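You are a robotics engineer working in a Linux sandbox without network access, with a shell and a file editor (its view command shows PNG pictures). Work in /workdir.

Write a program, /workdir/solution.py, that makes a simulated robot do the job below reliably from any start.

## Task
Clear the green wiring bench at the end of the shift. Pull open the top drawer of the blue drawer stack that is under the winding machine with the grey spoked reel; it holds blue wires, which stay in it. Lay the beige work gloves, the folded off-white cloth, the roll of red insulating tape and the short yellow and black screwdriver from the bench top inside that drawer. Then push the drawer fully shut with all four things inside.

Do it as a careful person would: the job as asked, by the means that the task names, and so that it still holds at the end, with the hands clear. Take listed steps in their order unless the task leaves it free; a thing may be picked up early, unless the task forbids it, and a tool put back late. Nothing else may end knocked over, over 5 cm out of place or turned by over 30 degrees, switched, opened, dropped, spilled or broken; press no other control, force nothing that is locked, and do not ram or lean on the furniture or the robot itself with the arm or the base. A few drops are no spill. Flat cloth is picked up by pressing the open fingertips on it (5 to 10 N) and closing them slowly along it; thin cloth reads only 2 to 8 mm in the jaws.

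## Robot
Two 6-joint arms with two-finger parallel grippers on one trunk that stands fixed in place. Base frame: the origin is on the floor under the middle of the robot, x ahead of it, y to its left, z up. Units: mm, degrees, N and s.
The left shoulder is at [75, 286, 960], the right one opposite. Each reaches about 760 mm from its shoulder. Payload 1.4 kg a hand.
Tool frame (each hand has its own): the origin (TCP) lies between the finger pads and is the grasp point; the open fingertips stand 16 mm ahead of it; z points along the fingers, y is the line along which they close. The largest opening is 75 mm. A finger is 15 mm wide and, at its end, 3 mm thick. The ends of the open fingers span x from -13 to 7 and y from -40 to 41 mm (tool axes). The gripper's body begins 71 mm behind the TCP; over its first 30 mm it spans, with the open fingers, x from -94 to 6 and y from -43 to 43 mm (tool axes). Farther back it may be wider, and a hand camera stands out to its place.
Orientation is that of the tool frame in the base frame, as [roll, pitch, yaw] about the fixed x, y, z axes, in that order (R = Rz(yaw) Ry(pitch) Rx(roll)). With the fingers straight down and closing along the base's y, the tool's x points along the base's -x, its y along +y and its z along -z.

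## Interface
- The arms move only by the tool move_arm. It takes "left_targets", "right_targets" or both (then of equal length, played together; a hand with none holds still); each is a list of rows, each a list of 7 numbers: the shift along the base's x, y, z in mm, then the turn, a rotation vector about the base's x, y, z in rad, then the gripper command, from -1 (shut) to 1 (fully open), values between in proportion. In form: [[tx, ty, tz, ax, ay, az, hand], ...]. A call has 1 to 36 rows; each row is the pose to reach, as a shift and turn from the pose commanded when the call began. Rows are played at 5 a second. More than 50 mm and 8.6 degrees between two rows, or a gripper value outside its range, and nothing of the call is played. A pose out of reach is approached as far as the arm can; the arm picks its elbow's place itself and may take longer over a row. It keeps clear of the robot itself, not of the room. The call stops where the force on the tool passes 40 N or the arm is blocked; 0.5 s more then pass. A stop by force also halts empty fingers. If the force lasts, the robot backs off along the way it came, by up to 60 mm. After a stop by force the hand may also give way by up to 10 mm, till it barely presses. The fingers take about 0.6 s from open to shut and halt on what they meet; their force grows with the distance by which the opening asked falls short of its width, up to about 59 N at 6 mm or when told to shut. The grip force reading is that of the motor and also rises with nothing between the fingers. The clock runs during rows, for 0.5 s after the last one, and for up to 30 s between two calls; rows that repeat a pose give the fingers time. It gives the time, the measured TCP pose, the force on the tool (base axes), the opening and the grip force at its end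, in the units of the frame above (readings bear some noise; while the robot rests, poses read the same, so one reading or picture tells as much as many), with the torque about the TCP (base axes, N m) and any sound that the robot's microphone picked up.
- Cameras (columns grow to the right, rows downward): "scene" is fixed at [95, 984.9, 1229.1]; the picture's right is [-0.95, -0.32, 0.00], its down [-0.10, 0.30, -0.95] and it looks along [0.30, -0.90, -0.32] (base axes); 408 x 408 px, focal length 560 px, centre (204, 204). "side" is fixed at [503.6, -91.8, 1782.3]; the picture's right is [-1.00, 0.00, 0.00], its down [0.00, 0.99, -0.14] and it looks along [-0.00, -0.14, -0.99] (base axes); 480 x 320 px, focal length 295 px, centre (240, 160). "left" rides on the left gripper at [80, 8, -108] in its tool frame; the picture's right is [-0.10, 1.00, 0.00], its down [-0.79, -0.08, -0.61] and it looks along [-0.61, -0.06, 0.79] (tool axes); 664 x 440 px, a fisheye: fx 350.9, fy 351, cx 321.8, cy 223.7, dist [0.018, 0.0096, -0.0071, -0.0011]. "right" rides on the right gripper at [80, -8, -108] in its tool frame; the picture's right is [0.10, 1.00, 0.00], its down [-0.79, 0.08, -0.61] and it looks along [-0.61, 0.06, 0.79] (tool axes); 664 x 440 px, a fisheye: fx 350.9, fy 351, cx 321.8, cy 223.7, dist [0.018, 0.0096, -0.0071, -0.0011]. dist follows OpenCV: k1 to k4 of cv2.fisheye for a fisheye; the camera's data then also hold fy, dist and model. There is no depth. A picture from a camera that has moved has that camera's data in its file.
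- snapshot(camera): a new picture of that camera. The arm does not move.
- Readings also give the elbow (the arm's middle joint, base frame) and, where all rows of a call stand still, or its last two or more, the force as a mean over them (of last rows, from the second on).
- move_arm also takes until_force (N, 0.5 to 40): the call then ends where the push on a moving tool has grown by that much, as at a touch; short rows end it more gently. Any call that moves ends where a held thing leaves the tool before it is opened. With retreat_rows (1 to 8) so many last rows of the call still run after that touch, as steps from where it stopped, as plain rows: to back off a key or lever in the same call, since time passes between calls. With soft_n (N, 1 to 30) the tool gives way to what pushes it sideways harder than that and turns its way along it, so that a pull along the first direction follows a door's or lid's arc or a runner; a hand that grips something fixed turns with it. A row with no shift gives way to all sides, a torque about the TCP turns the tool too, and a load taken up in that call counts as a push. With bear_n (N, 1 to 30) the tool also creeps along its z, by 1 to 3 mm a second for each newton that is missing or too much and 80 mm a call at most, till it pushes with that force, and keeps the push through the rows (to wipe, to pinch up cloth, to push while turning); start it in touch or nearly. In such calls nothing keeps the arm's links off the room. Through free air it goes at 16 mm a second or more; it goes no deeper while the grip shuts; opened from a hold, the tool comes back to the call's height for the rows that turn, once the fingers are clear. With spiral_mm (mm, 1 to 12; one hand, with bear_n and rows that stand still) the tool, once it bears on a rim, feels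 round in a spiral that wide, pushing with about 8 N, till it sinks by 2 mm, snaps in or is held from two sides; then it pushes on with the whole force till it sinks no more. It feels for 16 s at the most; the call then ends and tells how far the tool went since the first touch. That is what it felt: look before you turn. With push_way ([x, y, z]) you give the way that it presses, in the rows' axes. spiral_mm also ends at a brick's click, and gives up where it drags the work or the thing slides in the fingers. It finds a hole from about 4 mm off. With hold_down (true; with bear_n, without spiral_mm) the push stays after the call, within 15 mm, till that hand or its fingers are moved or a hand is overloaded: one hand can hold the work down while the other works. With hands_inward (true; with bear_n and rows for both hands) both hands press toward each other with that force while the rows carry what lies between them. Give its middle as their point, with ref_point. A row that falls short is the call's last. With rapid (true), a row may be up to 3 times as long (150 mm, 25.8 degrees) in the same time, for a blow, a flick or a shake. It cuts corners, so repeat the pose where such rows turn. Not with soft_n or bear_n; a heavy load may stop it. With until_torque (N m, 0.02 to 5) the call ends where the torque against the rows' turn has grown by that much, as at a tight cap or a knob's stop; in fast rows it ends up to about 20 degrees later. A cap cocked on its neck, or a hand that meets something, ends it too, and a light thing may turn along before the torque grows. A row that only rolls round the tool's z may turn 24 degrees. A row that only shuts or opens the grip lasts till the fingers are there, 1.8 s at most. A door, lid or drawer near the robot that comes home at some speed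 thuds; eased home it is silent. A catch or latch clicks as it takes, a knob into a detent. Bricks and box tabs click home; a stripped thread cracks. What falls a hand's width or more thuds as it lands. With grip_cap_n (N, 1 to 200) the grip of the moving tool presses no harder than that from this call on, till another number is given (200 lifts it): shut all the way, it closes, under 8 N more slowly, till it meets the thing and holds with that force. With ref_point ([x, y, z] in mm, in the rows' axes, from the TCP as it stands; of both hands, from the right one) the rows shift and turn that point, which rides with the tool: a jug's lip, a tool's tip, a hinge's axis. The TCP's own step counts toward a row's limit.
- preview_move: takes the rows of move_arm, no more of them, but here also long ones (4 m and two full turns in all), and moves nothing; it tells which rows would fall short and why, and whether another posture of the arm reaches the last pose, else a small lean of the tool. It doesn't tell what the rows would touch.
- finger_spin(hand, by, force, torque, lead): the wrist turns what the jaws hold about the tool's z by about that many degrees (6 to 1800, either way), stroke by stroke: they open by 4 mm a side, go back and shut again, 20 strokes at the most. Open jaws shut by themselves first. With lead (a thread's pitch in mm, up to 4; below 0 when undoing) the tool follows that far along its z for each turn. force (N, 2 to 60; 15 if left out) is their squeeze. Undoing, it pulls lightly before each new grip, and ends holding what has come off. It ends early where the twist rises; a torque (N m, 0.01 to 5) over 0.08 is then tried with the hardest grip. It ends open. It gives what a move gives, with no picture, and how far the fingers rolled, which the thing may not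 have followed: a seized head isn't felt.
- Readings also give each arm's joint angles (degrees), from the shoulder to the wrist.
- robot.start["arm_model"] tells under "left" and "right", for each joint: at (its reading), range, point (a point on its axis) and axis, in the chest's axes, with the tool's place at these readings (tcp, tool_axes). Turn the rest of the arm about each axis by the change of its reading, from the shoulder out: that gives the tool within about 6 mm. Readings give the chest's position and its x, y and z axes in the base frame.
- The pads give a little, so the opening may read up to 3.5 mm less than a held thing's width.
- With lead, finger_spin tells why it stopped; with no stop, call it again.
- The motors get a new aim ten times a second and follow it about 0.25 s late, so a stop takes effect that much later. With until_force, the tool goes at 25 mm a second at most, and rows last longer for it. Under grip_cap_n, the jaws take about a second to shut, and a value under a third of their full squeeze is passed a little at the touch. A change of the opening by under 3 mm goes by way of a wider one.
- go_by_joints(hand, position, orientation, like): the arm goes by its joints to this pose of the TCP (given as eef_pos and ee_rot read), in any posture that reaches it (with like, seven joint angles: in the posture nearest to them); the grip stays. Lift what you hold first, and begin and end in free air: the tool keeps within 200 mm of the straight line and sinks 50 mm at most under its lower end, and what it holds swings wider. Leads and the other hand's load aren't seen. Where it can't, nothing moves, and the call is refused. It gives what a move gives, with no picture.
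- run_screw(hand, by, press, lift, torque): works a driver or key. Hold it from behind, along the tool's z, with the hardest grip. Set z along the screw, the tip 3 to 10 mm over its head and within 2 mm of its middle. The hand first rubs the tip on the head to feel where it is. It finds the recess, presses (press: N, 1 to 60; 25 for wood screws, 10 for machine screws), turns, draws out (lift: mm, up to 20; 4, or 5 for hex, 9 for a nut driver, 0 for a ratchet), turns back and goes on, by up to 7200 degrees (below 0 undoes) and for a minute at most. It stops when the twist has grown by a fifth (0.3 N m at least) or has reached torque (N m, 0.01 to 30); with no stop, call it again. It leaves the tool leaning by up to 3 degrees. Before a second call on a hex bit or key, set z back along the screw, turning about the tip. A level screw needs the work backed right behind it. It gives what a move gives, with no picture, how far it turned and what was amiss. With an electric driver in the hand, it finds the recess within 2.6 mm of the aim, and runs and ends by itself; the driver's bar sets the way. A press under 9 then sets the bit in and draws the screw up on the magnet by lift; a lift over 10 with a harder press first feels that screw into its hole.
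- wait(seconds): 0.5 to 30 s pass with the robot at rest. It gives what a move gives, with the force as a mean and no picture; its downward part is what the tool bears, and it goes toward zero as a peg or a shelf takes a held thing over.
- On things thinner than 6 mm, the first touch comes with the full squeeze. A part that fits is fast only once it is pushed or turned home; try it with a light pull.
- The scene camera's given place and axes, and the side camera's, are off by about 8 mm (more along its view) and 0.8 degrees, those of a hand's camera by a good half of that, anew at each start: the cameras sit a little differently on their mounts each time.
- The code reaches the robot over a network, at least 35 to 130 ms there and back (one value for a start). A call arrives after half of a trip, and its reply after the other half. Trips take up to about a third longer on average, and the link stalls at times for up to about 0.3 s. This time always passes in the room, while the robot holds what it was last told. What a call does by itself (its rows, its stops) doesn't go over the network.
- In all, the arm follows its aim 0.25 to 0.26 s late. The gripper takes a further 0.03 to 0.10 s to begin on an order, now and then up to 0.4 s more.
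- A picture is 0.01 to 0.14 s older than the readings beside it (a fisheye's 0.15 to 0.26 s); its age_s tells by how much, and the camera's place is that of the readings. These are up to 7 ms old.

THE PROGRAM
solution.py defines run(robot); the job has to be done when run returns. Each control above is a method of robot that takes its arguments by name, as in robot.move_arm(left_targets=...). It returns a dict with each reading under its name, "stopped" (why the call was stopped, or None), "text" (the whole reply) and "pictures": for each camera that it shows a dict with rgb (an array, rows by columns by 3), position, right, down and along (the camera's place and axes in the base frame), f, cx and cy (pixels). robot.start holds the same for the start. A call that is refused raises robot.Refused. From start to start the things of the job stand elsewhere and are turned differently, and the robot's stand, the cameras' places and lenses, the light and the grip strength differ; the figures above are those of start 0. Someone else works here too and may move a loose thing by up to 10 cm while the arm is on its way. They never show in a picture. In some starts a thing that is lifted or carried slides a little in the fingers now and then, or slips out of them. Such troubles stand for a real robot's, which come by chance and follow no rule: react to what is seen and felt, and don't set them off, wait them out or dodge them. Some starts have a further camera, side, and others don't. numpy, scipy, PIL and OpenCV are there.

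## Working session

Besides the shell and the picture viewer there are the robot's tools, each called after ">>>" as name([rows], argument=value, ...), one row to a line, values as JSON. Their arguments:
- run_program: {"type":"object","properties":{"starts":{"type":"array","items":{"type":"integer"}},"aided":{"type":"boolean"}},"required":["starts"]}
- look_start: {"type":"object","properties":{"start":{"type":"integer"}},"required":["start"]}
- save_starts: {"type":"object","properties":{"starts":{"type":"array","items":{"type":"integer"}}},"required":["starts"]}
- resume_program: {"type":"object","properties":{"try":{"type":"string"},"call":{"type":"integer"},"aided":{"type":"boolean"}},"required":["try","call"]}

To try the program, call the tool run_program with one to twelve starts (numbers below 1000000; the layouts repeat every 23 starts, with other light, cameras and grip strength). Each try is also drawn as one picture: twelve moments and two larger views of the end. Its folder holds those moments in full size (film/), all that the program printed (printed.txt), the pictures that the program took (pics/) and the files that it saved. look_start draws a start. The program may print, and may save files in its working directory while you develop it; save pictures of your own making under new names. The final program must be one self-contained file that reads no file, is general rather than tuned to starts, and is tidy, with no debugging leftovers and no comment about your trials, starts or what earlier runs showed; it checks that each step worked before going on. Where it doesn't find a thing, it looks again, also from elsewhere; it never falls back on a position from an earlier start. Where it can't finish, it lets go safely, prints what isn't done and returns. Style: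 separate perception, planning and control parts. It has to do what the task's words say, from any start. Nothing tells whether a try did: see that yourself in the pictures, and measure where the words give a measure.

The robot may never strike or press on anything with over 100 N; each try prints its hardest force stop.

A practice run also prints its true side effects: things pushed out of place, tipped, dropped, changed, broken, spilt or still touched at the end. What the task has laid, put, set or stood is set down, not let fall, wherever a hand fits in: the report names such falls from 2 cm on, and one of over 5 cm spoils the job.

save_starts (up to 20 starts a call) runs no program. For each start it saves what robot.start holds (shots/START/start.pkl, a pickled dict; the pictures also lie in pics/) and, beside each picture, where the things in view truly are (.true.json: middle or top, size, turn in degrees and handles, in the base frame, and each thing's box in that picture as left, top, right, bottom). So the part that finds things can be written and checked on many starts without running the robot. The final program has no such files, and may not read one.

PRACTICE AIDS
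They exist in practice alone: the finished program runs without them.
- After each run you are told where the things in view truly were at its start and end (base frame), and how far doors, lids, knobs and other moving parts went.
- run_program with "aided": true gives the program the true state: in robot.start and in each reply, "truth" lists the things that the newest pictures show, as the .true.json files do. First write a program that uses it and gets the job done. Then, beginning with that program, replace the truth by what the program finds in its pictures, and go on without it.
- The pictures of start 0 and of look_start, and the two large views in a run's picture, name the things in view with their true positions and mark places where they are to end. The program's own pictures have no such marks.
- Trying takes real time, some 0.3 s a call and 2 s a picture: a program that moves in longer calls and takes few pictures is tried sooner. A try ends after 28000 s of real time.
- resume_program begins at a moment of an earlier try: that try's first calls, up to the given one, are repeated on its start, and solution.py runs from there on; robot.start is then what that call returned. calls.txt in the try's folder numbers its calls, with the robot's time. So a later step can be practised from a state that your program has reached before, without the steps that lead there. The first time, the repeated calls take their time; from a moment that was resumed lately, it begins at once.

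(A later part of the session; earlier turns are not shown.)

```bash
cd /workdir && cat src/c_plan.py src/c2_moves.py
```

```text
# =============================================================================
# Planning: the arms and the room
# =============================================================================

class Arm:
    """Closed-form kinematics of one arm in the bench frame, for many postures at once.

    A posture holds: the heading of the arm's plane, the slope of the upper arm,
    the bends of elbow and wrist, the wrist's swing out of the plane, the roll.
    """

    def __init__(self, start, side, base):
        model = start["arm_model"][side]
        chest = base @ Pose(np.array(start["chest position"]), np.array(start["chest axes"]).T)
        moving = [i for i, axis in enumerate(model["axis"]) if np.any(axis)]
        points = chest.out(np.array(model["point"])[moving])
        axes = unit(np.array(model["axis"])[moving] @ chest.R.T)
        tool = chest @ Pose(np.array(model["tcp"]), np.array(model["tool_axes"]).T)
        centre = points[5] + axes[5] * ((points[4] - points[5]) @ axes[5])
        self.ahead = bearing(base.R[:, 0])
        self.foot = np.array([*points[0][:2], points[1][2]])
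        self.offset = np.linalg.norm(points[1] - self.foot)
        self.links = np.linalg.norm(np.diff([*points[1:4], centre], axis=0), axis=1)
        self.centre = tool.into(centre)
        now = self.posture(tool)
        frames = self.frames(now)
        own_axes = [UP, -frames["across"], frames["across"], frames["across"], frames["swing"], tool.R[:, 2]]
        signs = np.sign(np.sum(axes * own_axes, axis=1))
        play = np.array(model["range"])[moving] - np.array(model["at"])[moving, None]
        self.limits = np.sort(now[:, None] + np.radians(play) * signs[:, None], axis=1)

    def frames(self, q):
        """Joint points and tool pose of postures q."""
        q = np.asarray(q, float)
        out = heading(q[..., 0] + self.ahead)
        across = np.cross(UP, out)
        slopes = q[..., 1:2] - np.cumsum(np.concatenate([0 * q[..., :1], q[..., 2:4]], -1), -1)
        ways = np.cos(slopes)[..., None] * out[..., None, :] + np.sin(slopes)[..., None] * UP
        shoulder = self.foot + self.offset * out
        chain = shoulder[..., None, :] + np.cumsum(ways * self.links[:, None], -2)
        swing = np.cross(ways[..., 2, :], across)
        z = np.cos(q[..., 4:5]) * ways[..., 2, :] + np.sin(q[..., 4:5]) * across
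        x = -np.cos(q[..., 5:]) * swing - np.sin(q[..., 5:]) * np.cross(z, swing)
        R = np.stack([x, np.cross(z, x), z], -1)
        return dict(shoulder=shoulder, elbow=chain[..., 0, :], wrist=chain[..., 1, :], centre=chain[..., 2, :],
                    across=across, swing=swing, p=chain[..., 2, :] - R @ self.centre, R=R)

    def pose(self, q):
        frames = self.frames(q)
        return Pose(frames["p"], frames["R"])

    def postures(self, p, R):
        """Postures for tool poses, and the spare reach (below 0: too far)."""
        centre = p + R @ self.centre - self.foot
        out = heading(bearing(centre))
        across = np.cross(UP, out)
        x, z = np.broadcast_to(R[..., 0], centre.shape), np.broadcast_to(R[..., 2], centre.shape)
        sideways = np.clip(np.sum(z * across, -1), -1, 1)
        way = unit(z - sideways[..., None] * across)
        wrist = centre - self.links[2] * way - self.offset * out
        r, h = np.sum(wrist * out, -1), wrist[..., 2]
        upper, fore = self.links[:2]
        bend = np.arccos(np.clip((r * r + h * h - upper ** 2 - fore ** 2) / (2 * upper * fore), -1, 1))
        slope = np.arctan2(h, r) + np.arctan2(fore * np.sin(bend), upper + fore * np.cos(bend))
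        pitch = wrap(slope - bend - np.arctan2(way[..., 2], np.sum(way * out, -1)))
        swing = np.cross(way, across)
        roll = np.arctan2(-np.sum(x * np.cross(z, swing), -1), -np.sum(x * swing, -1))
        q = np.stack([wrap(bearing(centre) - self.ahead), slope, bend, pitch, np.arcsin(sideways), roll], -1)
        return q, upper + fore - np.hypot(r, h)

    def posture(self, pose):
        return self.postures(pose.p, pose.R)[0]

    def joint_room(self, q):
        """The least angle to a joint's end; the straight elbow does not count as one."""
        room = np.minimum(q - self.limits[:, 0], self.limits[:, 1] - q)
        room[..., 2] = self.limits[2, 1] - q[..., 2]
        return room.min(-1)

    def distance(self, points):
        """Level distance from the arm's first axis."""
        return np.linalg.norm((points - self.foot)[..., :2], axis=-1)

    def balls(self, q, opening=FULL_OPENING, load=NO_LOAD):
        """Balls (x, y, z, radius) that cover the arm, what hangs in the hand, and the hand."""
        f = self.frames(q)
        rise = np.cross(unit(f["wrist"] - f["elbow"]), f["across"])
        parts = [(f["shoulder"] + k * (f["elbow"] - f["shoulder"]), 48) for k in (0.5, 0.75, 1)]
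        parts += [(f["elbow"] + k * (f["wrist"] - f["elbow"]) + 45 * (1 - k) ** 0.5 * rise, 42)
                  for k in (0.15, 0.4, 0.6, 0.8, 1)]
        parts += [(f["centre"], 42), (f["centre"] + 40 * f["swing"], 38)]
        parts += [(f["p"] + ball[:3], ball[3]) for ball in load]
        parts += [(f["p"] + f["R"] @ ball[:3], ball[3]) for ball in hand_balls(opening)]
        return np.stack([np.concatenate([c, np.full_like(c[..., :1], r)], -1) for c, r in parts], -2)


def hand_balls(opening):
    """Balls in the tool frame that cover gripper and camera; the six of the fingers' ends come last."""
    body = [(x, y, -84, 14) for x in (-82, -44, -6) for y in (-31, 0, 31)]
    body += [(-44, 0, -120, 38), (88, 0, -116, 22), (50, 0, -118, 12), (15, 0, -120, 12)]
    finger = [(-70, 12, -68, 11), (-40, 14, -60, 14), (-8, 14, -60, 14), (-22, 9, -38, 12),
              (-4, 9, -32, 10), (-4, 5, -10, 8), (-2, 2, 12, 4)]
    return np.array(body + [(x, side * (opening / 2 + y), z, r) for x, y, z, r in finger for side in (-1, 1)], float)


def signed_distance(beyond):
    return np.linalg.norm(np.maximum(beyond, 0), axis=-1) + np.minimum(beyond.max(-1), 0)


def box_distance(points, box):
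    return signed_distance(np.maximum(np.array(box[0::2]) - points, points - np.array(box[1::2])))


def reel_distance(points, reel):
    x, z, radius, back, front = reel
    return signed_distance(np.stack([np.hypot(points[..., 0] - x, points[..., 2] - z) - radius,
                                     np.maximum(back - points[..., 1], points[..., 1] - front)], -1))


@dataclass
class Room:
    """What an arm has to keep clear of."""
    base: Pose                  # the robot's base frame
    drawn: float                # how far the drawer is out; may be one value for each posture
    things: list                # boxes round the loose things
    other_arm: np.ndarray       # balls

    def gaps(self, balls):
        """For each ball, the gap to the nearest obstacle."""
        points = balls[..., :3]
        in_drawer = points - np.asarray(self.drawn)[..., None, None] * OUT
        in_base = self.base.into(points)
        gaps = [box_distance(points, box) for box in FURNITURE + MACHINES + self.things]
        gaps += [reel_distance(points, reel) for reel in REELS]
        gaps += [box_distance(in_drawer, box) for box in DRAWER]
        gaps += [box_distance(in_base, box) for box in TRUNK]
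        gaps += [np.linalg.norm(points - ball[:3], axis=-1) - ball[3] for ball in self.other_arm]
        return np.min(gaps, 0) - balls[..., 3]

    def clearance(self, arm, q, opening, load=NO_LOAD, tips_back=np.zeros(3)):
        """For each posture, the least gap to the room and from the hand to its own upper arm.

        Fingers that are meant to touch are judged as if they stood tips_back away.
        """
        balls = arm.balls(q, opening, load)
        balls[..., -6:, :3] += tips_back
        upper, hand = balls[..., :3, None, :], balls[..., None, 10:, :]
        own = np.linalg.norm(upper[..., :3] - hand[..., :3], axis=-1) - upper[..., 3] - hand[..., 3]
        gaps = self.gaps(balls)
        gaps[..., -6:] *= 2             # the fingertips' place is known best
        gaps[..., :10] -= 5             # that of the arm's links least
        return np.minimum(gaps.min(-1), own.min((-1, -2)) + 15)


def travel(a, b):
    return np.linalg.norm((b - a) * JOINT_WEIGHTS, axis=-1)


def between(a, b, step=15.0):
    return np.linspace(a, b, int(travel(a, b) / step) + 2)


def find_route(room, arm, start, goal, opening, load, margin=35.0):
    """Postures that lead from start to goal through free air, or None."""
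    ends = np.array([start, goal])
    end_gaps = room.clearance(arm, ends, opening, load)

    def free(q):
        near_ends = end_gaps - 3 + 0.1 * travel(q[:, None], ends)
        return room.clearance(arm, q, opening, load) >= np.minimum(margin, near_ends.min(1))

    def linked(a, b):
        return free(between(a, b)).all()

    if linked(start, goal):
        return [start, goal]
    raised = [arm.posture(arm.pose(q).shifted(height * UP)) for height in (80, 160, 240) for q in ends]
    rng = np.random.default_rng(0)
    for spread in (50, 100, 200, 320):
        nodes = start + rng.random((240, 1)) * (goal - start)
        nodes = nodes + rng.normal(size=nodes.shape) * spread / JOINT_WEIGHTS * [1, 1, 1, 0.6, 0.25, 0.3]
        nodes = np.vstack([raised, nodes])
        nodes = nodes[(arm.joint_room(nodes) > 0.1) & (nodes[:, 2] > 0.35)]
        nodes = nodes[free(nodes)]
        nodes = nodes[np.argsort(travel(start, nodes) + travel(nodes, goal))][:40]
        firsts, lasts = [], []
        for node in nodes:
            from_start, to_goal = linked(start, node), linked(node, goal)
            if from_start and to_goal:
                return [start, node, goal]
            firsts += [node] * int(from_start)
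            lasts += [node] * int(to_goal)
        pairs = sorted(itertools.product(firsts, lasts),
                       key=lambda n: travel(start, n[0]) + travel(*n) + travel(n[1], goal))
        for first, last in pairs[:40]:
            if linked(first, last):
                return [start, first, last, goal]
    return find_route(room, arm, start, goal, opening, load, margin - 12) if margin > 20 else None


# =============================================================================
# Planning: the moves of the job
# =============================================================================

HOVER = 35.0        # how far over a thing the last look at it is taken
# How to drag each thing: how far from its middle the fingers may press, the penalty for that,
# the height they press at, and the distance from the arm within which it can be grasped.
FETCHES = {"tape": ((0, 8, 16, 24), (0, 1, 3, 5), 12, 590), "screwdriver": ((-42, -35), (0, 2), 2, 590),
           "cloth": ((25, 35, 45, 53), (0, 0.3, 1, 2), 6, 620)}
SHUNNED = {"gloves": 0.5, "cloth": 0.8, "wires": 1.0, "tape": 3.0, "screwdriver": 3.0}      # as ground for others


@dataclass
class Plan:
    """Key poses of the tool for one move."""
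    poses: list
    cost: float


def shortfall(value, wanted):
    return np.maximum(1 - value / wanted, 0) ** 2


def cheapest(room, arm, points, axes, cost, opening, tips_back, load=NO_LOAD, least_gap=8.0):
    """The best of many candidates that the arm can do, or None.

    points and axes hold a list of key poses; each has a value for every candidate.
    """
    p = np.stack([np.broadcast_to(point, (len(cost), 3)) for point in points], 1)
    R = np.stack([np.broadcast_to(one, (len(cost), 3, 3)) for one in axes], 1)
    q, spare = arm.postures(p, R)
    spare, joints = spare.min(1), arm.joint_room(q).min(1)
    cost = cost + 4 * shortfall(joints, 0.35) + 3 * shortfall(spare, 25)
    order = np.array([i for i in np.argsort(cost) if joints[i] > 0.05 and spare[i] > 6], int)
    best = None
    for first in range(0, len(order), 60):
        some = order[first:first + 60]
        if best and cost[some[0]] > best.cost:
            break
        gaps = room.clearance(arm, q[some], opening, load, tips_back).min(1)
        total = np.where(gaps >= least_gap, cost[some] + 8 * shortfall(gaps, 35), np.inf)
        if total.min() < (best.cost if best else np.inf):
            i = some[np.argmin(total)]
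            best = Plan([Pose(*pose) for pose in zip(p[i], R[i])], total.min())
    return best


def feasible(room, arm, pose, opening):
    """Whether the fingers can be set down at a pose."""
    return bool(cheapest(room, arm, [pose.p], [pose.R], np.zeros(1), opening, 13 * UP, least_gap=2))


def sideways(swing, tilt, flip):
    """Orientations that point into the bench and close across a bar that runs along it."""
    way = np.stack([np.sin(swing), -np.cos(swing) * np.cos(tilt), -np.cos(swing) * np.sin(tilt)], -1)
    return tool_axes(way, flip[:, None] * np.cross(way, ALONG))


def tips_over(point, axes, height):
    """TCP positions that put the fingers' ends over a point, their lowest corner at a height."""
    corner = 10 * np.abs(axes[..., 2, 0])
    return point * [1, 1, 0] + (height + corner)[..., None] * UP - axes @ TIP


def plan_drawer(room, arm, goal):
    """Key poses at the handle: before it, on it from where it is until it is out by goal, and before it again."""
    x, swing, tilt, more, flip = grid((-35, 0, 35), degrees(-45, 45, 15), degrees(10, 59, 7),
                                      degrees(0, 50, 10), (-1, 1))
    stations = room.drawn + np.array([0, 0, 0.25, 0.5, 0.75, 1, 1]) * (goal - room.drawn)
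    axes = [sideways(swing, tilt + more * y / max(*stations, PULLS[-1]), flip) for y in stations]
    points = [x[:, None] * ALONG + y * OUT + HANDLE * UP for y in stations]
    for end in (0, -1):
        points[end] = points[end] - np.interp(stations[end], (0, 200), (55, 40)) * axes[end][..., 2]
    cost = 1.5 * swing ** 2 + (x / 70) ** 2 + 3 * (tilt - 0.4) ** 2 + more ** 2
    return cheapest(replace(room, drawn=stations), arm, points, axes, cost, 20, 0 * UP)


def handle_opening(pose):
    """The steeper the tool, the less room its inner finger has behind the handle."""
    return float(np.interp(-pose.R[2, 2], (0.7, 0.92), (56, 36)))


def overhang(gloves):
    """The point near the middle of the gloves where they stand out farthest toward the bench's edge."""
    points = trace(np.vstack([gloves.outline, gloves.outline[:1]]))
    points = points[np.abs(points[:, 0] - gloves.middle[0]) < 17]
    return points[np.argmax(points[:, 1])]


def plan_gloves(room, arm, gloves, wires):
    """Key poses that take the gloves by their overhang and lay them at the drawer's back.

    They are: before the gloves, on them, lifted, carried along, carried out,
    hanging on the floor, laid down, drawn back from under them, and clear.
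    """
    swing, tilt, flip, carry, steep, place = grid(degrees(-30, 30, 10), degrees(2, 11, 3), (-1, 1),
                                                  degrees(5, 45, 10), degrees(42, 58, 8), (25, 40))
    askew = wrap(bearing(gloves.axis), np.pi)
    level = sideways(swing, tilt, flip)
    carried, hanging = (sideways(swing - askew, slope, flip) for slope in (carry, steep))
    on = np.array([overhang(gloves)[0], EDGE + 18, TOP + 13])
    x = (place + (on - gloves.middle) @ heading(askew))[:, None] * ALONG
    high = -10 * OUT + (TOP + 175) * UP
    y = np.clip(wires[2] - 105, 18, 50)
    down = x + [0, y + 30, 653]
    points = [on - 45 * level[..., 2], on, on[0] * ALONG + high, x + high, x + [0, 85, 930], x + [0, y, 750],
              down, down + 20 * OUT - 10 * hanging[..., 2], down + 20 * OUT - 60 * hanging[..., 2] + 110 * UP]
    axes = [level, level, sideways(swing, (tilt + carry) / 2, flip), carried] + [hanging] * 5
    cost = 3 * swing ** 2 + 20 * (tilt - 0.09) ** 2 + carry ** 2 + 2 * (steep - 0.73) + (40 - place) / 50
    return cheapest(room, arm, points, axes, cost, 62, 14 * OUT)


def from_above(on, axes, back):
    """TCP positions on the way to some: where the camera has them in view, just over them, and on them."""
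    return [on + HOVER * UP - back[:, None] * axes[..., 2], on + HOVER * UP, on]


def plan_grasp(room, arm, thing):
    """Key poses that lead round a small thing from above; the fingers close across it, if it is long."""
    long = thing.shape.symmetry > 0
    azimuths = bearing(thing.axis) + np.array([0, np.pi]) if long else degrees(0, 350, 10)
    azimuth, tilt, side, back = grid(azimuths, degrees(-35, 35, 5), degrees(-15, 15, 5) if long else [0], (70, 120))
    axes = turn(side[:, None] * heading(azimuth)) @ leaning(azimuth, tilt)
    opening = grasp_opening(thing)
    on = tips_over(thing.middle + 7 * axes[..., 2], axes, TOP + opening / 2 * np.abs(axes[:, 2, 1]))
    cost = 3 * (np.abs(tilt) - 0.3) ** 2 + 40 * side ** 2 - back / 100 + 1.2
    return cheapest(room, arm, from_above(on, axes, back), [axes] * 3, cost, opening, 13 * UP)


def grasp_opening(thing):
    return min(np.ptp(thing.shape.corners[:, 1]) + 24, FULL_OPENING)


def plan_pinch(room, arm, cloth):
    """Key poses that lead on to an edge of the cloth from above, with the outer finger a little lower."""
    side, along, tilt, flip, back = grid(range(4), (-25, -12, 0, 12, 25), degrees(-30, 30, 7.5), (-1, 1), (70, 120))
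    first, second = cloth.outline[side.astype(int)], cloth.outline[side.astype(int) - 1]
    edge = unit(second - first)
    outward = np.cross(UP, edge)
    way = edge * np.sin(tilt)[:, None] - UP * np.cos(tilt)[:, None] - 0.09 * outward
    axes = tool_axes(way, flip[:, None] * outward)
    on = tips_over((first + second) / 2 + along[:, None] * edge - 11 * outward, axes, TOP + 3)
    cost = 4 * tilt ** 2 + (along / 35) ** 2 + 1.5 * (1 - outward[:, 1]) - back / 100 + 1.2
    return cheapest(room, arm, from_above(on, axes, back), [axes] * 3, cost, FULL_OPENING, 10 * UP)


def plan_drag(room, arm, thing, spots, penalties, shifts):
    """Key poses that set the shut fingers on one of some spots and slide a thing by one of some shifts."""
    sweeps = thing.outline + 5 * UP + np.linspace(0, 1, 7)[:, None, None, None] * shifts[:, None]
    gaps = np.min([box_distance(sweeps, box) for box in MACHINES + room.things], 0).min(-1)
    shifts = shifts[np.all(gaps >= np.minimum(gaps[0] - 1, 4), 0)]
    if not len(shifts):
        return None
    shifts = shifts[np.argsort(np.linalg.norm(shifts, axis=1))[:6]]
    spot, shift, aside, tilt, roll = grid(range(len(spots)), range(len(shifts)), degrees(-20, 20, 10),
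                                          degrees(15, 60, 5), np.radians([-105, -90, -75, 0, 75, 90, 105]))
    spots, penalties, shifts = spots[spot.astype(int)], penalties[spot.astype(int)], shifts[shift.astype(int)]
    axes = leaning(bearing(spots - arm.foot) + aside, tilt, roll)
    on = tips_over(spots, axes, spots[:, 2])
    cost = 3 * tilt ** 2 + penalties + np.linalg.norm(shifts, axis=1) / 60
    points = from_above(on, axes, np.full(len(on), 100)) + [on + shifts, on + shifts + 60 * UP]
    return cheapest(room, arm, points, [axes] * 5, cost, 0, 10 * UP, least_gap=4)


def plan_fetch(room, arm, name, thing):
    """A drag that brings a thing that is too far for a grasp toward the arm."""
    offsets, penalties, height, reach = FETCHES[name]
    spots = thing.middle + np.outer(offsets, unit((arm.foot - thing.middle) * [1, 1, 0])) + height * UP
    shifts = level_grid((-240, 240, -40, 240), 0, 20).reshape(-1, 3)
    near = arm.distance(thing.middle + shifts) < min(reach, arm.distance(thing.middle) - 30)
    shifts = shifts[near & (thing.middle[1] + shifts[:, 1] < EDGE - 40)]
    return plan_drag(room, arm, thing, spots, np.array(penalties), shifts)


def plan_nudge(room, arm, gloves):
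    """A drag that makes the gloves stand out over the bench's edge."""
    shifts = np.outer((0, -30, 30), ALONG) + (EDGE + 19 - overhang(gloves)[1]) * OUT
    return plan_drag(room, arm, gloves, gloves.middle + 24 * UP[None], np.zeros(1), shifts)


def crowding(spots, radius, laid):
    """How much a disc at each spot would lie on what is in the drawer."""
    return sum(SHUNNED[name] * np.clip(1 - box_distance(spots, (*box[:4], 0, 2 * TOP)) / radius, 0, 1.5)
               for name, box in laid.items())


def plan_set_down(room, arm, grip, outline, laid):
    """Key poses over and on a free spot of the drawer for a thing that was gripped at the pose grip.

    outline is the thing's, from the TCP.
    """
    x, y, spin, lean = grid(np.arange(-150, 151, 15), np.arange(30, room.drawn - 90, 15),
                            degrees(0, 345, 15), degrees(-16, 16, 16))
    on = np.stack([x, y, grip.p[2] - TOP + FLOOR + 20 * np.abs(lean)], -1)
    spins = turn(spin[:, None] * UP)
    fingers = np.outer((-30, 0, 30), grip.R[:, 1])
    spots = on[:, None] + np.vstack([outline[::2], fingers]) @ np.swapaxes(spins, 1, 2)
    margin = -box_distance(spots, open_floor(room.drawn)).max(1)
    crowded = crowding(spots, 20, laid)
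    cost = 2 * crowded.mean(1) + crowded.max(1) + 20 * shortfall(margin, 22) + 12 * lean ** 2
    axes = spins @ grip.R @ turn(lean[:, None] * OUT)
    return cheapest(room, arm, [on + (TOP + 55 - FLOOR) * UP, on], [axes] * 2, cost, FULL_OPENING, 10 * UP)


def plan_spread(room, arm, grip, laid):
    """Key poses that lay the hanging cloth flat: high, its end on the ground, half way, and down."""
    x, y, angle, flip, tilt, more = grid(np.arange(-130, 111, 15), np.arange(50, room.drawn - 120, 25),
                                         degrees(0, 330, 30), (-1, 1), degrees(0, 40, 5), degrees(0, 15, 15))
    middle, forward = np.stack([x, y, np.full_like(x, FLOOR + 26)], -1), heading(angle)
    upper, lower = (tool_axes(leaning(bearing(middle - arm.foot), slope)[..., 2], flip[:, None] * forward)
                    for slope in (tilt + more, tilt))
    end = middle - forward * HANG / 2
    points = [middle + (HANG + 139) * UP, end + HANG * UP,
              end + 0.6 * HANG * (forward + UP), end + 0.9 * HANG * forward + 25 * UP]
    cost = crowding(middle, 70, {name: box for name, box in laid.items() if name != "gloves"})
    if "gloves" in laid:    # on them it leaves most of the floor free
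        cost += np.linalg.norm((middle - box_middle(laid["gloves"]))[:, :2], axis=1) / 40
    cost += 2 * (np.sum(lower[..., 2] * forward, 1) + 0.26) ** 2 + more + 0.5 * np.sin(2 * angle) ** 2
    cost += 5 * (upper[:, 2, 0] - grip.R[2, 0]) ** 2
    return cheapest(room, arm, points, [upper, upper, lower, lower], cost, 40, 10 * UP)


def plan_passage(room, arm, start, goal, point, opening, load):
    """A pose at a point that lies well on the way between two postures."""
    azimuth, tilt, roll = grid(degrees(0, 330, 30), degrees(0, 45, 15), degrees(0, 345, 15))
    axes = leaning(azimuth, tilt, roll)
    q = arm.postures(point, axes)[0]
    return cheapest(room, arm, [point], [axes], (travel(start, q) + travel(q, goal)) / 60, opening, 0 * UP, load)


def clear_of_fingers(rays):
    """Whether some directions from a hand's camera, in tool axes, show in its picture past the open fingers."""
    pitch, aside = np.arctan2(-rays[..., 0], rays[..., 2]), np.abs(rays[..., 1])
    return (pitch > 0.08) & (aside < 0.68) & ((pitch < 0.52) | (aside < 0.18) & (pitch < 0.95))


def plan_view(room, arm, area, height, near, used=()):
    """A pose close to the posture near from which the hand's camera sees a level area, away from used places."""
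    targets = np.stack(grid(np.linspace(*area[:2], 6), np.linspace(*area[2:4], 5), [height + 5]), -1)
    azimuth, tilt, distance, roll = grid(degrees(0, 330, 30), degrees(5, 53, 16), (260, 330, 400, 480),
                                         degrees(0, 345, 15))
    sights = leaning(azimuth, tilt, roll)
    eyes = targets.mean(0) - distance[:, None] * sights[..., 2]
    axes = sights @ turn(0.32 * OUT)
    points = eyes - axes @ CAMERA
    seen = clear_of_fingers(unit(targets - eyes[:, None]) @ axes)
    seen &= ~hidden(targets + 0 * eyes[:, None], eyes[:, None], bench_solids(room.drawn))
    cost = 10 * (1 - seen.mean(1)) + 2 * tilt ** 2 + distance / 400 + travel(near, arm.postures(points, axes)[0]) / 500
    cost += sum(10 * shortfall(np.linalg.norm(points - place, axis=1), 200) for place in used)
    return cheapest(room, arm, [points], [axes], cost, FULL_OPENING, 0 * UP, least_gap=25)
```

```bash
cd /workdir && cat src/d_control.py src/e_job.py
```

```text
# =============================================================================
# Control
# =============================================================================

class Hand:
    """One arm with its gripper. Poses are in the bench frame.

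    aim is where the tool is told to be, pose where it is: as read, and mended
    by what its camera last found to be amiss with the readings.
    """
    MAX_ROWS = 36

    def __init__(self, robot, side, base, readings):
        self.robot, self.side, self.base = robot, side, base
        self.arm = Arm(robot.start, side, base)
        self.width = FULL_OPENING
        self.held, self.load, self.least_opening = None, NO_LOAD, 0.0
        self.error, self.doubt = np.zeros(6), 1.0
        self.note(readings)
        self.aim = self.pose

    def note(self, readings):
        self.read = self.base @ read_tool(readings, self.side)
        self.opening = readings[f"{self.side}_opening"]
        self.force = self.base.R @ readings[f"{self.side}_ft_force"]

    @property
    def pose(self):
        return Pose(self.read.p + self.error[3:], turn(self.error[:3]) @ self.read.R)

    @property
    def posture(self):
        return self.arm.posture(self.read)

    def mend(self, error, doubt):
        """Take the pose to be off by a further turn and shift."""
        self.error, self.doubt = self.error + error, doubt
        self.aim = self.pose

    def play(self, poses, widths=None, **options):
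        """Run through poses, a row each."""
        widths = [self.width] * len(poses) if widths is None else widths
        for first in range(0, len(poses), self.MAX_ROWS):
            part, before = slice(first, first + self.MAX_ROWS), self.posture
            rows = [[*(pose.p - self.aim.p) @ self.base.R, *turn_vector(pose.R @ self.aim.R.T) @ self.base.R,
                     2 * width / FULL_OPENING - 1] for pose, width in zip(poses[part], widths[part])]
            reply = self.robot.move_arm(**{f"{self.side}_targets": np.round(rows, 5).tolist()}, **options)
            self.note(reply)
            self.aim, self.width = poses[part][-1], widths[part][-1]
            self.doubt = min(self.doubt + travel(before, self.posture) / 500, 1.0)
            if reply["stopped"] or any("out of reach" in key for key in reply):
                self.aim = self.pose
            if self.held and self.opening < self.least_opening:
                name, self.held, self.load = self.held, None, NO_LOAD
                raise Setback(f"the {name} slipped from the fingers")
            if reply["stopped"]:
                raise Setback(f"the {self.side} arm was stopped: {reply['stopped']}")

    def along(self, goals, step=20.0, **options):
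        """Go in straight lines through some poses."""
        poses = [self.aim]
        for goal in goals:
            start = poses[-1]
            distance, angle = start.gap(goal)
            count = int(max(distance / step, angle / 0.09)) + 1
            poses += [start.toward(goal, (i + 1) / count) for i in range(count)]
        self.play(poses[1:], **options)

    def shift(self, shift, step=20.0, **options):
        self.along([self.aim.shifted(shift)], step, **options)

    def press(self, way, free, most, due=None, give=5.5, step=7.0):
        """Go along way until the tool stands against something. Returns by how much it is held back, or 0.

        Friction swamps light forces, so a touch is told from how far the tool trails its aim. The
        first stretch is free of touch. Short of the point where the touch is due, it takes more
        to tell one from a joint that sticks.
        """
        self.shift(free * way, 8.0 if free < 60 else 14.0)
        trails, force = [(self.aim.p - self.pose.p) @ way], self.force
        for _ in range(int(np.ceil((most - free) / step))):
            off, goal = self.pose.p - self.aim.p, self.aim.shifted(step * way)
            if not self.held:
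                self.aim = self.aim.shifted((off - (off @ way) * way) / 2)
            self.along([goal], 9.0 if step > 5 else 3.0)
            trails.append((self.aim.p - self.pose.p) @ way)
            self.trails = trails
            held_back, stalls = trails[-1] - min(trails[-4:]), trails[-1] - trails[-2] > step / 2
            early = due is not None and (due - self.pose.p) @ way > 8
            if stalls and held_back > (2.6 * step if early else give) or (force - self.force) @ way > 11:
                return max(held_back, 1.0)
        return 0.0

    def follow(self, route, step=35.0):
        """Go along a route of postures, easing in and out."""
        self.mend(-self.error, 1.0)
        f = self.arm.frames(np.vstack([between(a, b, 3.0) for a, b in zip(route, route[1:])]))
        turns = np.linalg.norm(turn_vector(f["R"][1:] @ np.swapaxes(f["R"][:-1], 1, 2)), axis=1)
        shifts = np.linalg.norm(np.diff(f["p"], axis=0), axis=1)
        rows = np.r_[0, np.cumsum(np.maximum(shifts / step, turns / 0.11))]
        speeds = np.ones(int(rows[-1]) + 2)
        speeds[[0, -1]] = 0.5
        marks = np.searchsorted(rows, np.cumsum(speeds) / speeds.sum() * rows[-1]).clip(0, len(rows) - 1)
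        self.play([Pose(f["p"][i], f["R"][i]) for i in marks])

    def settle(self, goal, tolerance=1.5, tries=2):
        """Take up what the soft joints leave between the aim and the pose."""
        for _ in range(tries):
            distance, angle = self.pose.gap(goal)
            if distance < tolerance and angle < 0.02:
                break
            self.aim = self.pose
            self.along([goal])
        self.aim = goal

    def set_width(self, width, rows=2):
        if width != self.width:
            self.play([self.aim] * rows, [width] * rows)

    def grip(self, name, force, rows=5):
        """Shut the fingers on a thing with a force at the most, and check that they hold it."""
        widths = np.linspace(self.width, 0, rows) if rows > 5 else np.zeros(rows)
        self.play([self.aim] * rows, list(widths), grip_cap_n=force)
        self.least_opening, most = GRIPS[name]
        if not self.least_opening < self.opening < most:
            raise Setback(f"the fingers did not get the {name}")
        self.held, self.least_opening = name, 0.6 * self.least_opening

    def let_go(self, width):
        self.held, self.load = None, NO_LOAD
        self.set_width(min(width, FULL_OPENING), 3)


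def read_tool(reply, side):
    rotation = Rotation.from_euler("xyz", reply[f"{side}_ee_rot"], degrees=True)
    return Pose(np.array(reply[f"{side}_eef_pos"]), rotation.as_matrix())


class Worker:
    """Both arms and the cameras, with what is known of the bench: how to go about and to look."""

    def __init__(self, robot):
        self.robot, self.eyes = robot, Eyes(robot)
        self.drawn = 0.0        # how far the drawer is out
        self.things = {}        # on the bench, as last seen
        self.laid = {}          # boxes round what lies in the drawer
        self.base, readings = self.find_base()
        self.hands = [Hand(robot, side, self.base, readings) for side in SIDES]
        self.working = self.hands[0]

    def find_base(self):
        """Where the robot stands. If that does not show, the hands are raised and turned for other views."""
        readings, shots = self.robot.start, self.robot.start["pictures"]
        for _ in range(3):
            base = self.eyes.find_base(shots, readings)
            if base:
                return base, readings
            rows = [[0, 0, 10 * i, 0, 0, 0.1 * i, 1] for i in range(1, 5)]
            readings = self.robot.move_arm(left_targets=rows, right_targets=rows)
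            shots = {name: self.eyes.shoot(name) for name in shots}
        raise Failure("the bench and its drawers were not found")

    def other(self, hand):
        return self.hands[hand is self.hands[0]]

    def room(self, hand, without=None, alone=False):
        """The obstacles for a hand; alone, with the other one at rest."""
        other = self.other(hand)
        boxes = {name: thing.box for name, thing in self.things.items()}
        boxes["handle"] = (-92, 92, self.drawn - 35, self.drawn + 7, HANDLE - 9, HANDLE + 9)
        return Room(self.base, self.drawn, [box for name, box in boxes.items() if name != without],
                    other.arm.balls(REST[other.side] if alone else other.posture))

    def choose(self, planner, without=None, hands=None):
        """The hand with the best plan and its key poses, or two Nones. The other hand goes to rest."""
        plans = [(hand, planner(self.room(hand, without, alone=True), hand)) for hand in hands or self.hands]
        plans = [(hand, plan) for hand, plan in plans if plan]
        if not plans:
            return None, None
        hand, plan = min(plans, key=lambda pair: pair[1].cost + 0.5 * (pair[0] is not self.working))
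        self.rest(self.other(hand))
        self.working = hand
        return hand, plan.poses

    def rest(self, hand):
        if travel(hand.posture, REST[hand.side]) > 60:
            self.working = hand
            self.go(hand, hand.arm.pose(REST[hand.side]))

    def go(self, hand, *poses):
        """Go through free air by way of some poses."""
        room, route = self.room(hand), [hand.posture]
        for pose in poses:
            leg = find_route(room, hand.arm, route[-1], hand.arm.posture(pose), hand.opening, hand.load)
            if leg is None:
                raise Setback(f"there is no free way for the {hand.side} arm")
            route += leg[1:]
        hand.follow(route)

    def back_off(self):
        """Set down whatever the working hand holds, and draw it back."""
        hand = self.working
        if hand.held in THINGS:
            hand.shift(hand.press(-UP, 7, hand.pose.p[2] - FLOOR, give=8) * UP)
        hand.let_go(max(hand.opening + 14, 36))
        if self.room(hand).clearance(hand.arm, hand.arm.posture(hand.pose), hand.opening) < 25:
            hand.along([hand.pose.backed(45)], 10)

    def look(self, hand, drawer_doubt=5.0):
        """Take a picture with a hand's camera, and mend by it the hand's pose and how far the drawer is out."""
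        picture = self.eyes.hand_picture(hand.side, self.eyes.shoot(hand.side), hand.pose, hand.opening, hand.doubt)
        move, fits = align([picture], borders_of(bench_bodies(self.drawn)), bench_solids(self.drawn),
                           (0, drawer_doubt * (self.drawn > 0), 0))
        picture.fits = fits
        if fits.sum() < 20:
            picture.error = np.zeros(6)
        else:
            hand.mend(picture.error, 0.3)
            self.drawn += move[1]
        return picture

    def sight(self, picture, names):
        """Note where a picture shows some things on the bench. Returns the names of those that it shows."""
        found = []
        for name in names:
            solids = bench_solids(self.drawn)
            solids += [thing.box for other, thing in self.things.items() if other == "gloves" != name]
            thing = find_thing(picture, name, solids)
            if not thing and name in self.things:
                thing = track_thing(picture, self.things[name], solids)
            if thing:
                self.things[name] = thing
                found.append(name)
        return found

    def view(self, area, height, used=None, hands=None, near=None):
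        """A picture of a level area, taken away from the used places; its own is added to them."""
        used = [] if used is None else used
        hand, poses = self.choose(lambda room, hand: plan_view(
            room, hand.arm, area, height, hand.posture if near is None else near, used), hands=hands)
        if not hand:
            raise Setback("no hand can get a view")
        used.append(poses[0].p)
        self.go(hand, poses[0])
        hand.set_width(FULL_OPENING)
        return self.look(hand)

    def search_bench(self, *names, rounds=2):
        """Look for things where they last were and then all over the bench. Returns whether all were found."""
        areas = [box_round(self.things.pop(name).middle[None], 130) for name in names if name in self.things]
        used = []
        for area in areas + rounds * BENCH_AREAS:
            self.sight(self.view(area, TOP, used), [name for name in THINGS if name not in {**self.laid, **self.things}])
            if all(name in self.things for name in names):
                return True
        return False

    def search_drawer(self, name, views):
        """A box round a thing in the drawer, or None if a number of views do not show it."""
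        used = []
        for _ in range(views):
            box = find_in_drawer(self.view(open_floor(self.drawn, 30), FLOOR, used), name, self.drawn)
            if box:
                return box
        return None


# =============================================================================
# The job
# =============================================================================

class Job(Worker):
    def __init__(self, robot):
        super().__init__(robot)
        self.taken = set()      # what has left the bench; if it gets lost, it may be anywhere

    def do(self):
        """Do the job. Returns what is not done."""
        if not self.attempt(self.open_drawer, 4):
            return ["the drawer is not open, and nothing is laid in it"]
        self.attempt(lambda: self.search_bench(*THINGS, rounds=1), 2)
        for name in 2 * THINGS:     # one thing may be in the way of another
            if name not in self.laid:
                self.attempt(self.put_away, 8, name)
        missing = [f"not in the drawer: the {name}" for name in THINGS if name not in self.laid]
        if missing or not self.attempt(self.shut_drawer, 4):
            missing.append("the drawer is not shut")
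        for hand in self.hands:
            self.attempt(self.rest, 2, hand)
        return missing

    def attempt(self, step, tries, *arguments):
        """Do a step, again after each setback. Returns whether it was done."""
        for _ in range(tries):
            try:
                step(*arguments)
                return True
            except Failure as failure:
                print(failure)
                return False
            except (Setback, self.robot.Refused) as setback:
                print(setback)
                with contextlib.suppress(Setback):
                    self.back_off()
        return False

    # ---- the drawer

    def take_handle(self, goals):
        """Grip the handle so as to move it to the first of some goals that can be reached."""
        for goal in goals:
            hand, poses = self.choose(lambda room, hand: plan_drawer(room, hand.arm, goal), "handle")
            if hand:
                break
        else:
            raise Failure("the drawer's handle is out of reach")
        planned = self.drawn
        self.go(hand, poses[0])
        hand.set_width(handle_opening(hand.aim))
        self.look(hand)
        hand.settle(poses[0].shifted((self.drawn - planned) * OUT))
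        self.look(hand)
        on = poses[1].shifted((self.drawn - planned) * OUT)
        hand.along([on], 8)
        hand.settle(on)
        hand.grip("handle", 30)
        hand.aim = on
        return hand, poses[2:-1]

    @contextlib.contextmanager
    def moving_drawer(self, hand):
        """Keep track of the drawer while a hand moves it, and let go of the handle at the end."""
        lead = hand.pose.p[1] - self.drawn
        try:
            yield
        finally:
            self.drawn = max(hand.pose.p[1] - lead, 0.1)
        hand.let_go(handle_opening(hand.aim))
        hand.along([hand.aim.backed(58)], 15)

    def open_drawer(self):
        if self.drawn < PULLS[-1] - 25:
            hand, poses = self.take_handle(PULLS)
            with self.moving_drawer(hand):
                hand.along(poses, 14)
                hand.settle(poses[-1], 4, 1)
            self.look(hand, 10)
        wires = self.search_drawer("wires", 3)
        if self.drawn < PULLS[-1] - 25 or not wires:
            raise Setback("the drawer with the blue wires is not open")
        self.laid["wires"] = wires

    def shut_drawer(self):
        hand, poses = self.take_handle([0])
        with self.moving_drawer(hand):
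            hand.along([pose for pose in poses if pose.p[1] > 40] + [poses[-1].shifted(min(self.drawn, 40) * OUT)], 14)
            home = hand.press(-OUT, 16, 70, give=8, step=4)
            hand.shift(home / 2 * OUT)
        self.drawn = 0.1
        self.look(hand, 12)
        if not home or self.drawn > 5:
            raise Setback("the drawer is not fully shut")
        self.drawn = 0.0

    # ---- the things

    def put_away(self, name):
        """Take a thing from the bench, lay it in the drawer, and see that it is there."""
        box = self.search_drawer(name, 1) if name in self.taken else None
        self.taken.discard(name)
        if not box:
            if name not in self.things and not self.search_bench(name):
                self.taken.add(name)
                raise Failure(f"the {name} was not found")
            box = {"gloves": self.lay_gloves, "cloth": self.lay_cloth}.get(name, self.lay_small)(name)
            if not self.search_drawer(name, 3):
                raise Setback(f"the {name} does not show in the drawer")
        self.laid[name] = box

    def lifted(self, name):
        del self.things[name]
        self.taken.add(name)

    def close_in(self, hand, name, far, over, on):
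        """Come over a thing, following it as it is seen. Returns where the pose on it has got to."""
        planned = self.things[name]
        self.go(hand, far)
        for _ in range(2):
            if not self.sight(self.look(hand), [name]):
                self.search_bench(name)
                raise Setback(f"the {name} is not where it was")
            goal, below = (self.things[name].follow(planned, pose) for pose in (over, on))
            distance, angle = goal.gap(over)
            if distance > 30 or angle > 0.45 or not feasible(self.room(hand, name), hand.arm, below, hand.opening):
                raise Setback(f"the {name} has moved")
            hand.along([goal])
            hand.settle(goal)
        return below

    def drag(self, name, planner):
        """Slide a thing over the bench with the shut fingers, and look where it has got to."""
        hand, poses = self.choose(planner, name)
        if not hand:
            raise Failure(f"the {name} is out of reach")
        far, over, on, end, _ = poses
        hand.set_width(0)
        hand.press(-UP, HOVER - 14, HOVER + 45, self.close_in(hand, name, far, over, on).p)
        hand.shift(end.p - on.p, 8)
        self.things[name] = replace(self.things[name], pose=self.things[name].pose.shifted(end.p - on.p))
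        hand.shift(60 * UP)
        self.search_bench(name)

    def reach(self, name, planner):
        """The hand and the key poses that take a thing from above; it is dragged nearer if need be."""
        for _ in range(4):
            if name not in self.things:
                raise Setback(f"the {name} is not where it was")
            thing = self.things[name]
            hand, poses = self.choose(lambda room, hand: planner(room, hand.arm, thing), name)
            if hand:
                return hand, poses
            self.drag(name, lambda room, hand: plan_fetch(room, hand.arm, name, thing))
        raise Failure(f"the {name} is out of reach")

    def come_down(self, hand, name, poses):
        """Bring the open fingers down on the bench at a thing. Returns how far they are pressed."""
        hand.set_width(grasp_opening(self.things[name]))
        on = self.close_in(hand, name, *poses)
        pressed = hand.press(-UP, HOVER - 14, HOVER + 45, on.p)
        if hand.pose.p[2] > on.p[2] + 11:
            raise Setback(f"the fingers did not get down at the {name}")
        return pressed

    def carry(self, hand, goal):
        """Take what is held to a pose over the drawer, keeping over the bench or the drawer."""
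        height = TOP + 40 - min(hand.load[:, 2] - hand.load[:, 3])
        corner = np.array([np.clip(hand.pose.p[0], -170, 170), EDGE - 30, height])
        plan = plan_passage(self.room(hand), hand.arm, hand.posture, hand.arm.posture(goal), corner,
                            hand.opening, hand.load)
        self.go(hand, *(plan.poses if plan else []), goal)
        self.look(hand)
        hand.settle(goal, 4, 1)

    def lay_gloves(self, name):
        def planner(room, hand):
            return plan_gloves(room, hand.arm, self.things[name], self.laid["wires"])

        hand, poses = self.choose(planner, name)
        if hand:
            picture = self.view(self.things[name].box, TOP, hands=[hand], near=hand.arm.posture(poses[0]))
            if not self.sight(picture, [name]) and not self.search_bench(name):
                raise Failure("the gloves were not found")
        gloves = self.things[name]
        if overhang(gloves)[1] < EDGE + 7:
            self.drag(name, lambda room, hand: plan_nudge(room, hand.arm, gloves))
            raise Setback("the gloves had to be drawn to the edge")
        hand, poses = self.choose(planner, name)
        if not hand:
            raise Failure("the gloves are out of reach")
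        before, on, lifted, along, out, hanging, down, back, clear = poses
        self.go(hand, before)
        hand.set_width(62)
        if not still_there(self.look(hand), gloves, bench_solids(self.drawn)):
            raise Setback("the gloves have moved")
        hand.settle(before)
        pressed = hand.press(unit(on.p - before.p), 28, 70, on.p, give=3, step=3.5)
        free = hand.pose.p[1] + 1.5 - 18 * on.R[2, 2]      # the lower finger closes up past the bench's edge
        hand.shift(pressed * OUT)
        hand.settle(Pose(np.array([on.p[0], free, on.p[2]]), on.R), tries=3)
        hand.grip(name, 200)
        self.lifted(name)
        hand.along([hand.aim.shifted(25 * UP), lifted], 10)
        hand.along([along, out, hanging.shifted(20 * UP + 25 * OUT)], 16)
        hand.along([hanging.shifted(20 * UP), hanging.shifted(-5 * UP)], 7)
        start, parts = hand.aim, np.linspace(0, 1, 15)[1:]
        hand.held = None
        hand.play([start.toward(down, part).shifted(12 * np.sin(np.pi * part) * OUT) for part in parts],
                  list(30 + 36 * parts))
        hand.along([back], 5)
        hand.along([clear])
        x = down.p[0] - on.p[0] + gloves.middle[0]
        return x - 135, x + 130, down.p[1] - 110, down.p[1] + 40, FLOOR, FLOOR + 26

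    def lay_cloth(self, name):
        hand, poses = self.reach(name, plan_pinch)
        self.come_down(hand, name, poses)
        hand.shift(-6 * UP, 5)
        hand.grip(name, 200, rows=12)
        grip, hand.load = hand.pose, np.array([[0, 0, -30, 45.0], [0, 0, -80, 45]])
        self.lifted(name)
        hand.along([hand.aim.shifted(shift) for shift in (40 * UP, 110 * UP + 10 * OUT, 160 * UP + 50 * OUT)], 12)
        plan = plan_spread(self.room(hand), hand.arm, grip, self.laid)
        if not plan:
            raise Setback("there is no place for the cloth")
        high, touching, half, down = plan.poses
        self.carry(hand, high)
        hand.along([touching], 15)
        hand.along([half, down], 10)
        hand.let_go(40)
        forward = unit((down.p - touching.p) * [1, 1, 0])
        hand.along([hand.aim.shifted(40 * UP + 10 * forward), half.shifted(130 * UP)], 15)
        return box_round((touching.p + down.p)[None] / 2, 70)

    def lay_small(self, name):
        hand, poses = self.reach(name, plan_grasp)
        hand.shift(self.come_down(hand, name, poses) * UP + 2 * UP)
        hand.grip(name, 25)
        grip, hand.load = hand.pose, np.array([[0, 0, -5, 32.0]])
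        outline = self.things[name].outline - self.things[name].middle
        self.lifted(name)
        hand.shift(60 * UP, 12)
        plan = plan_set_down(self.room(hand), hand.arm, grip, np.vstack([outline, -outline]), self.laid)
        if not plan:
            raise Setback(f"there is no place for the {name}")
        over, on = plan.poses
        self.carry(hand, over)
        depth = over.p[2] - on.p[2]
        hand.shift(hand.press(-UP, depth - 65, depth + 30, give=8) * 0.7 * UP)
        hand.let_go(hand.opening + 16)
        hand.shift(40 * UP, 8)
        hand.along([over])
        return box_round(on.p + outline @ (on.R @ grip.R.T).T)


def run(robot):
    try:
        missing = Job(robot).do()
    except Failure as failure:
        missing = [str(failure)]
    print("Not done: " + "; ".join(missing) if missing else "The bench is cleared and the drawer is shut.")
```

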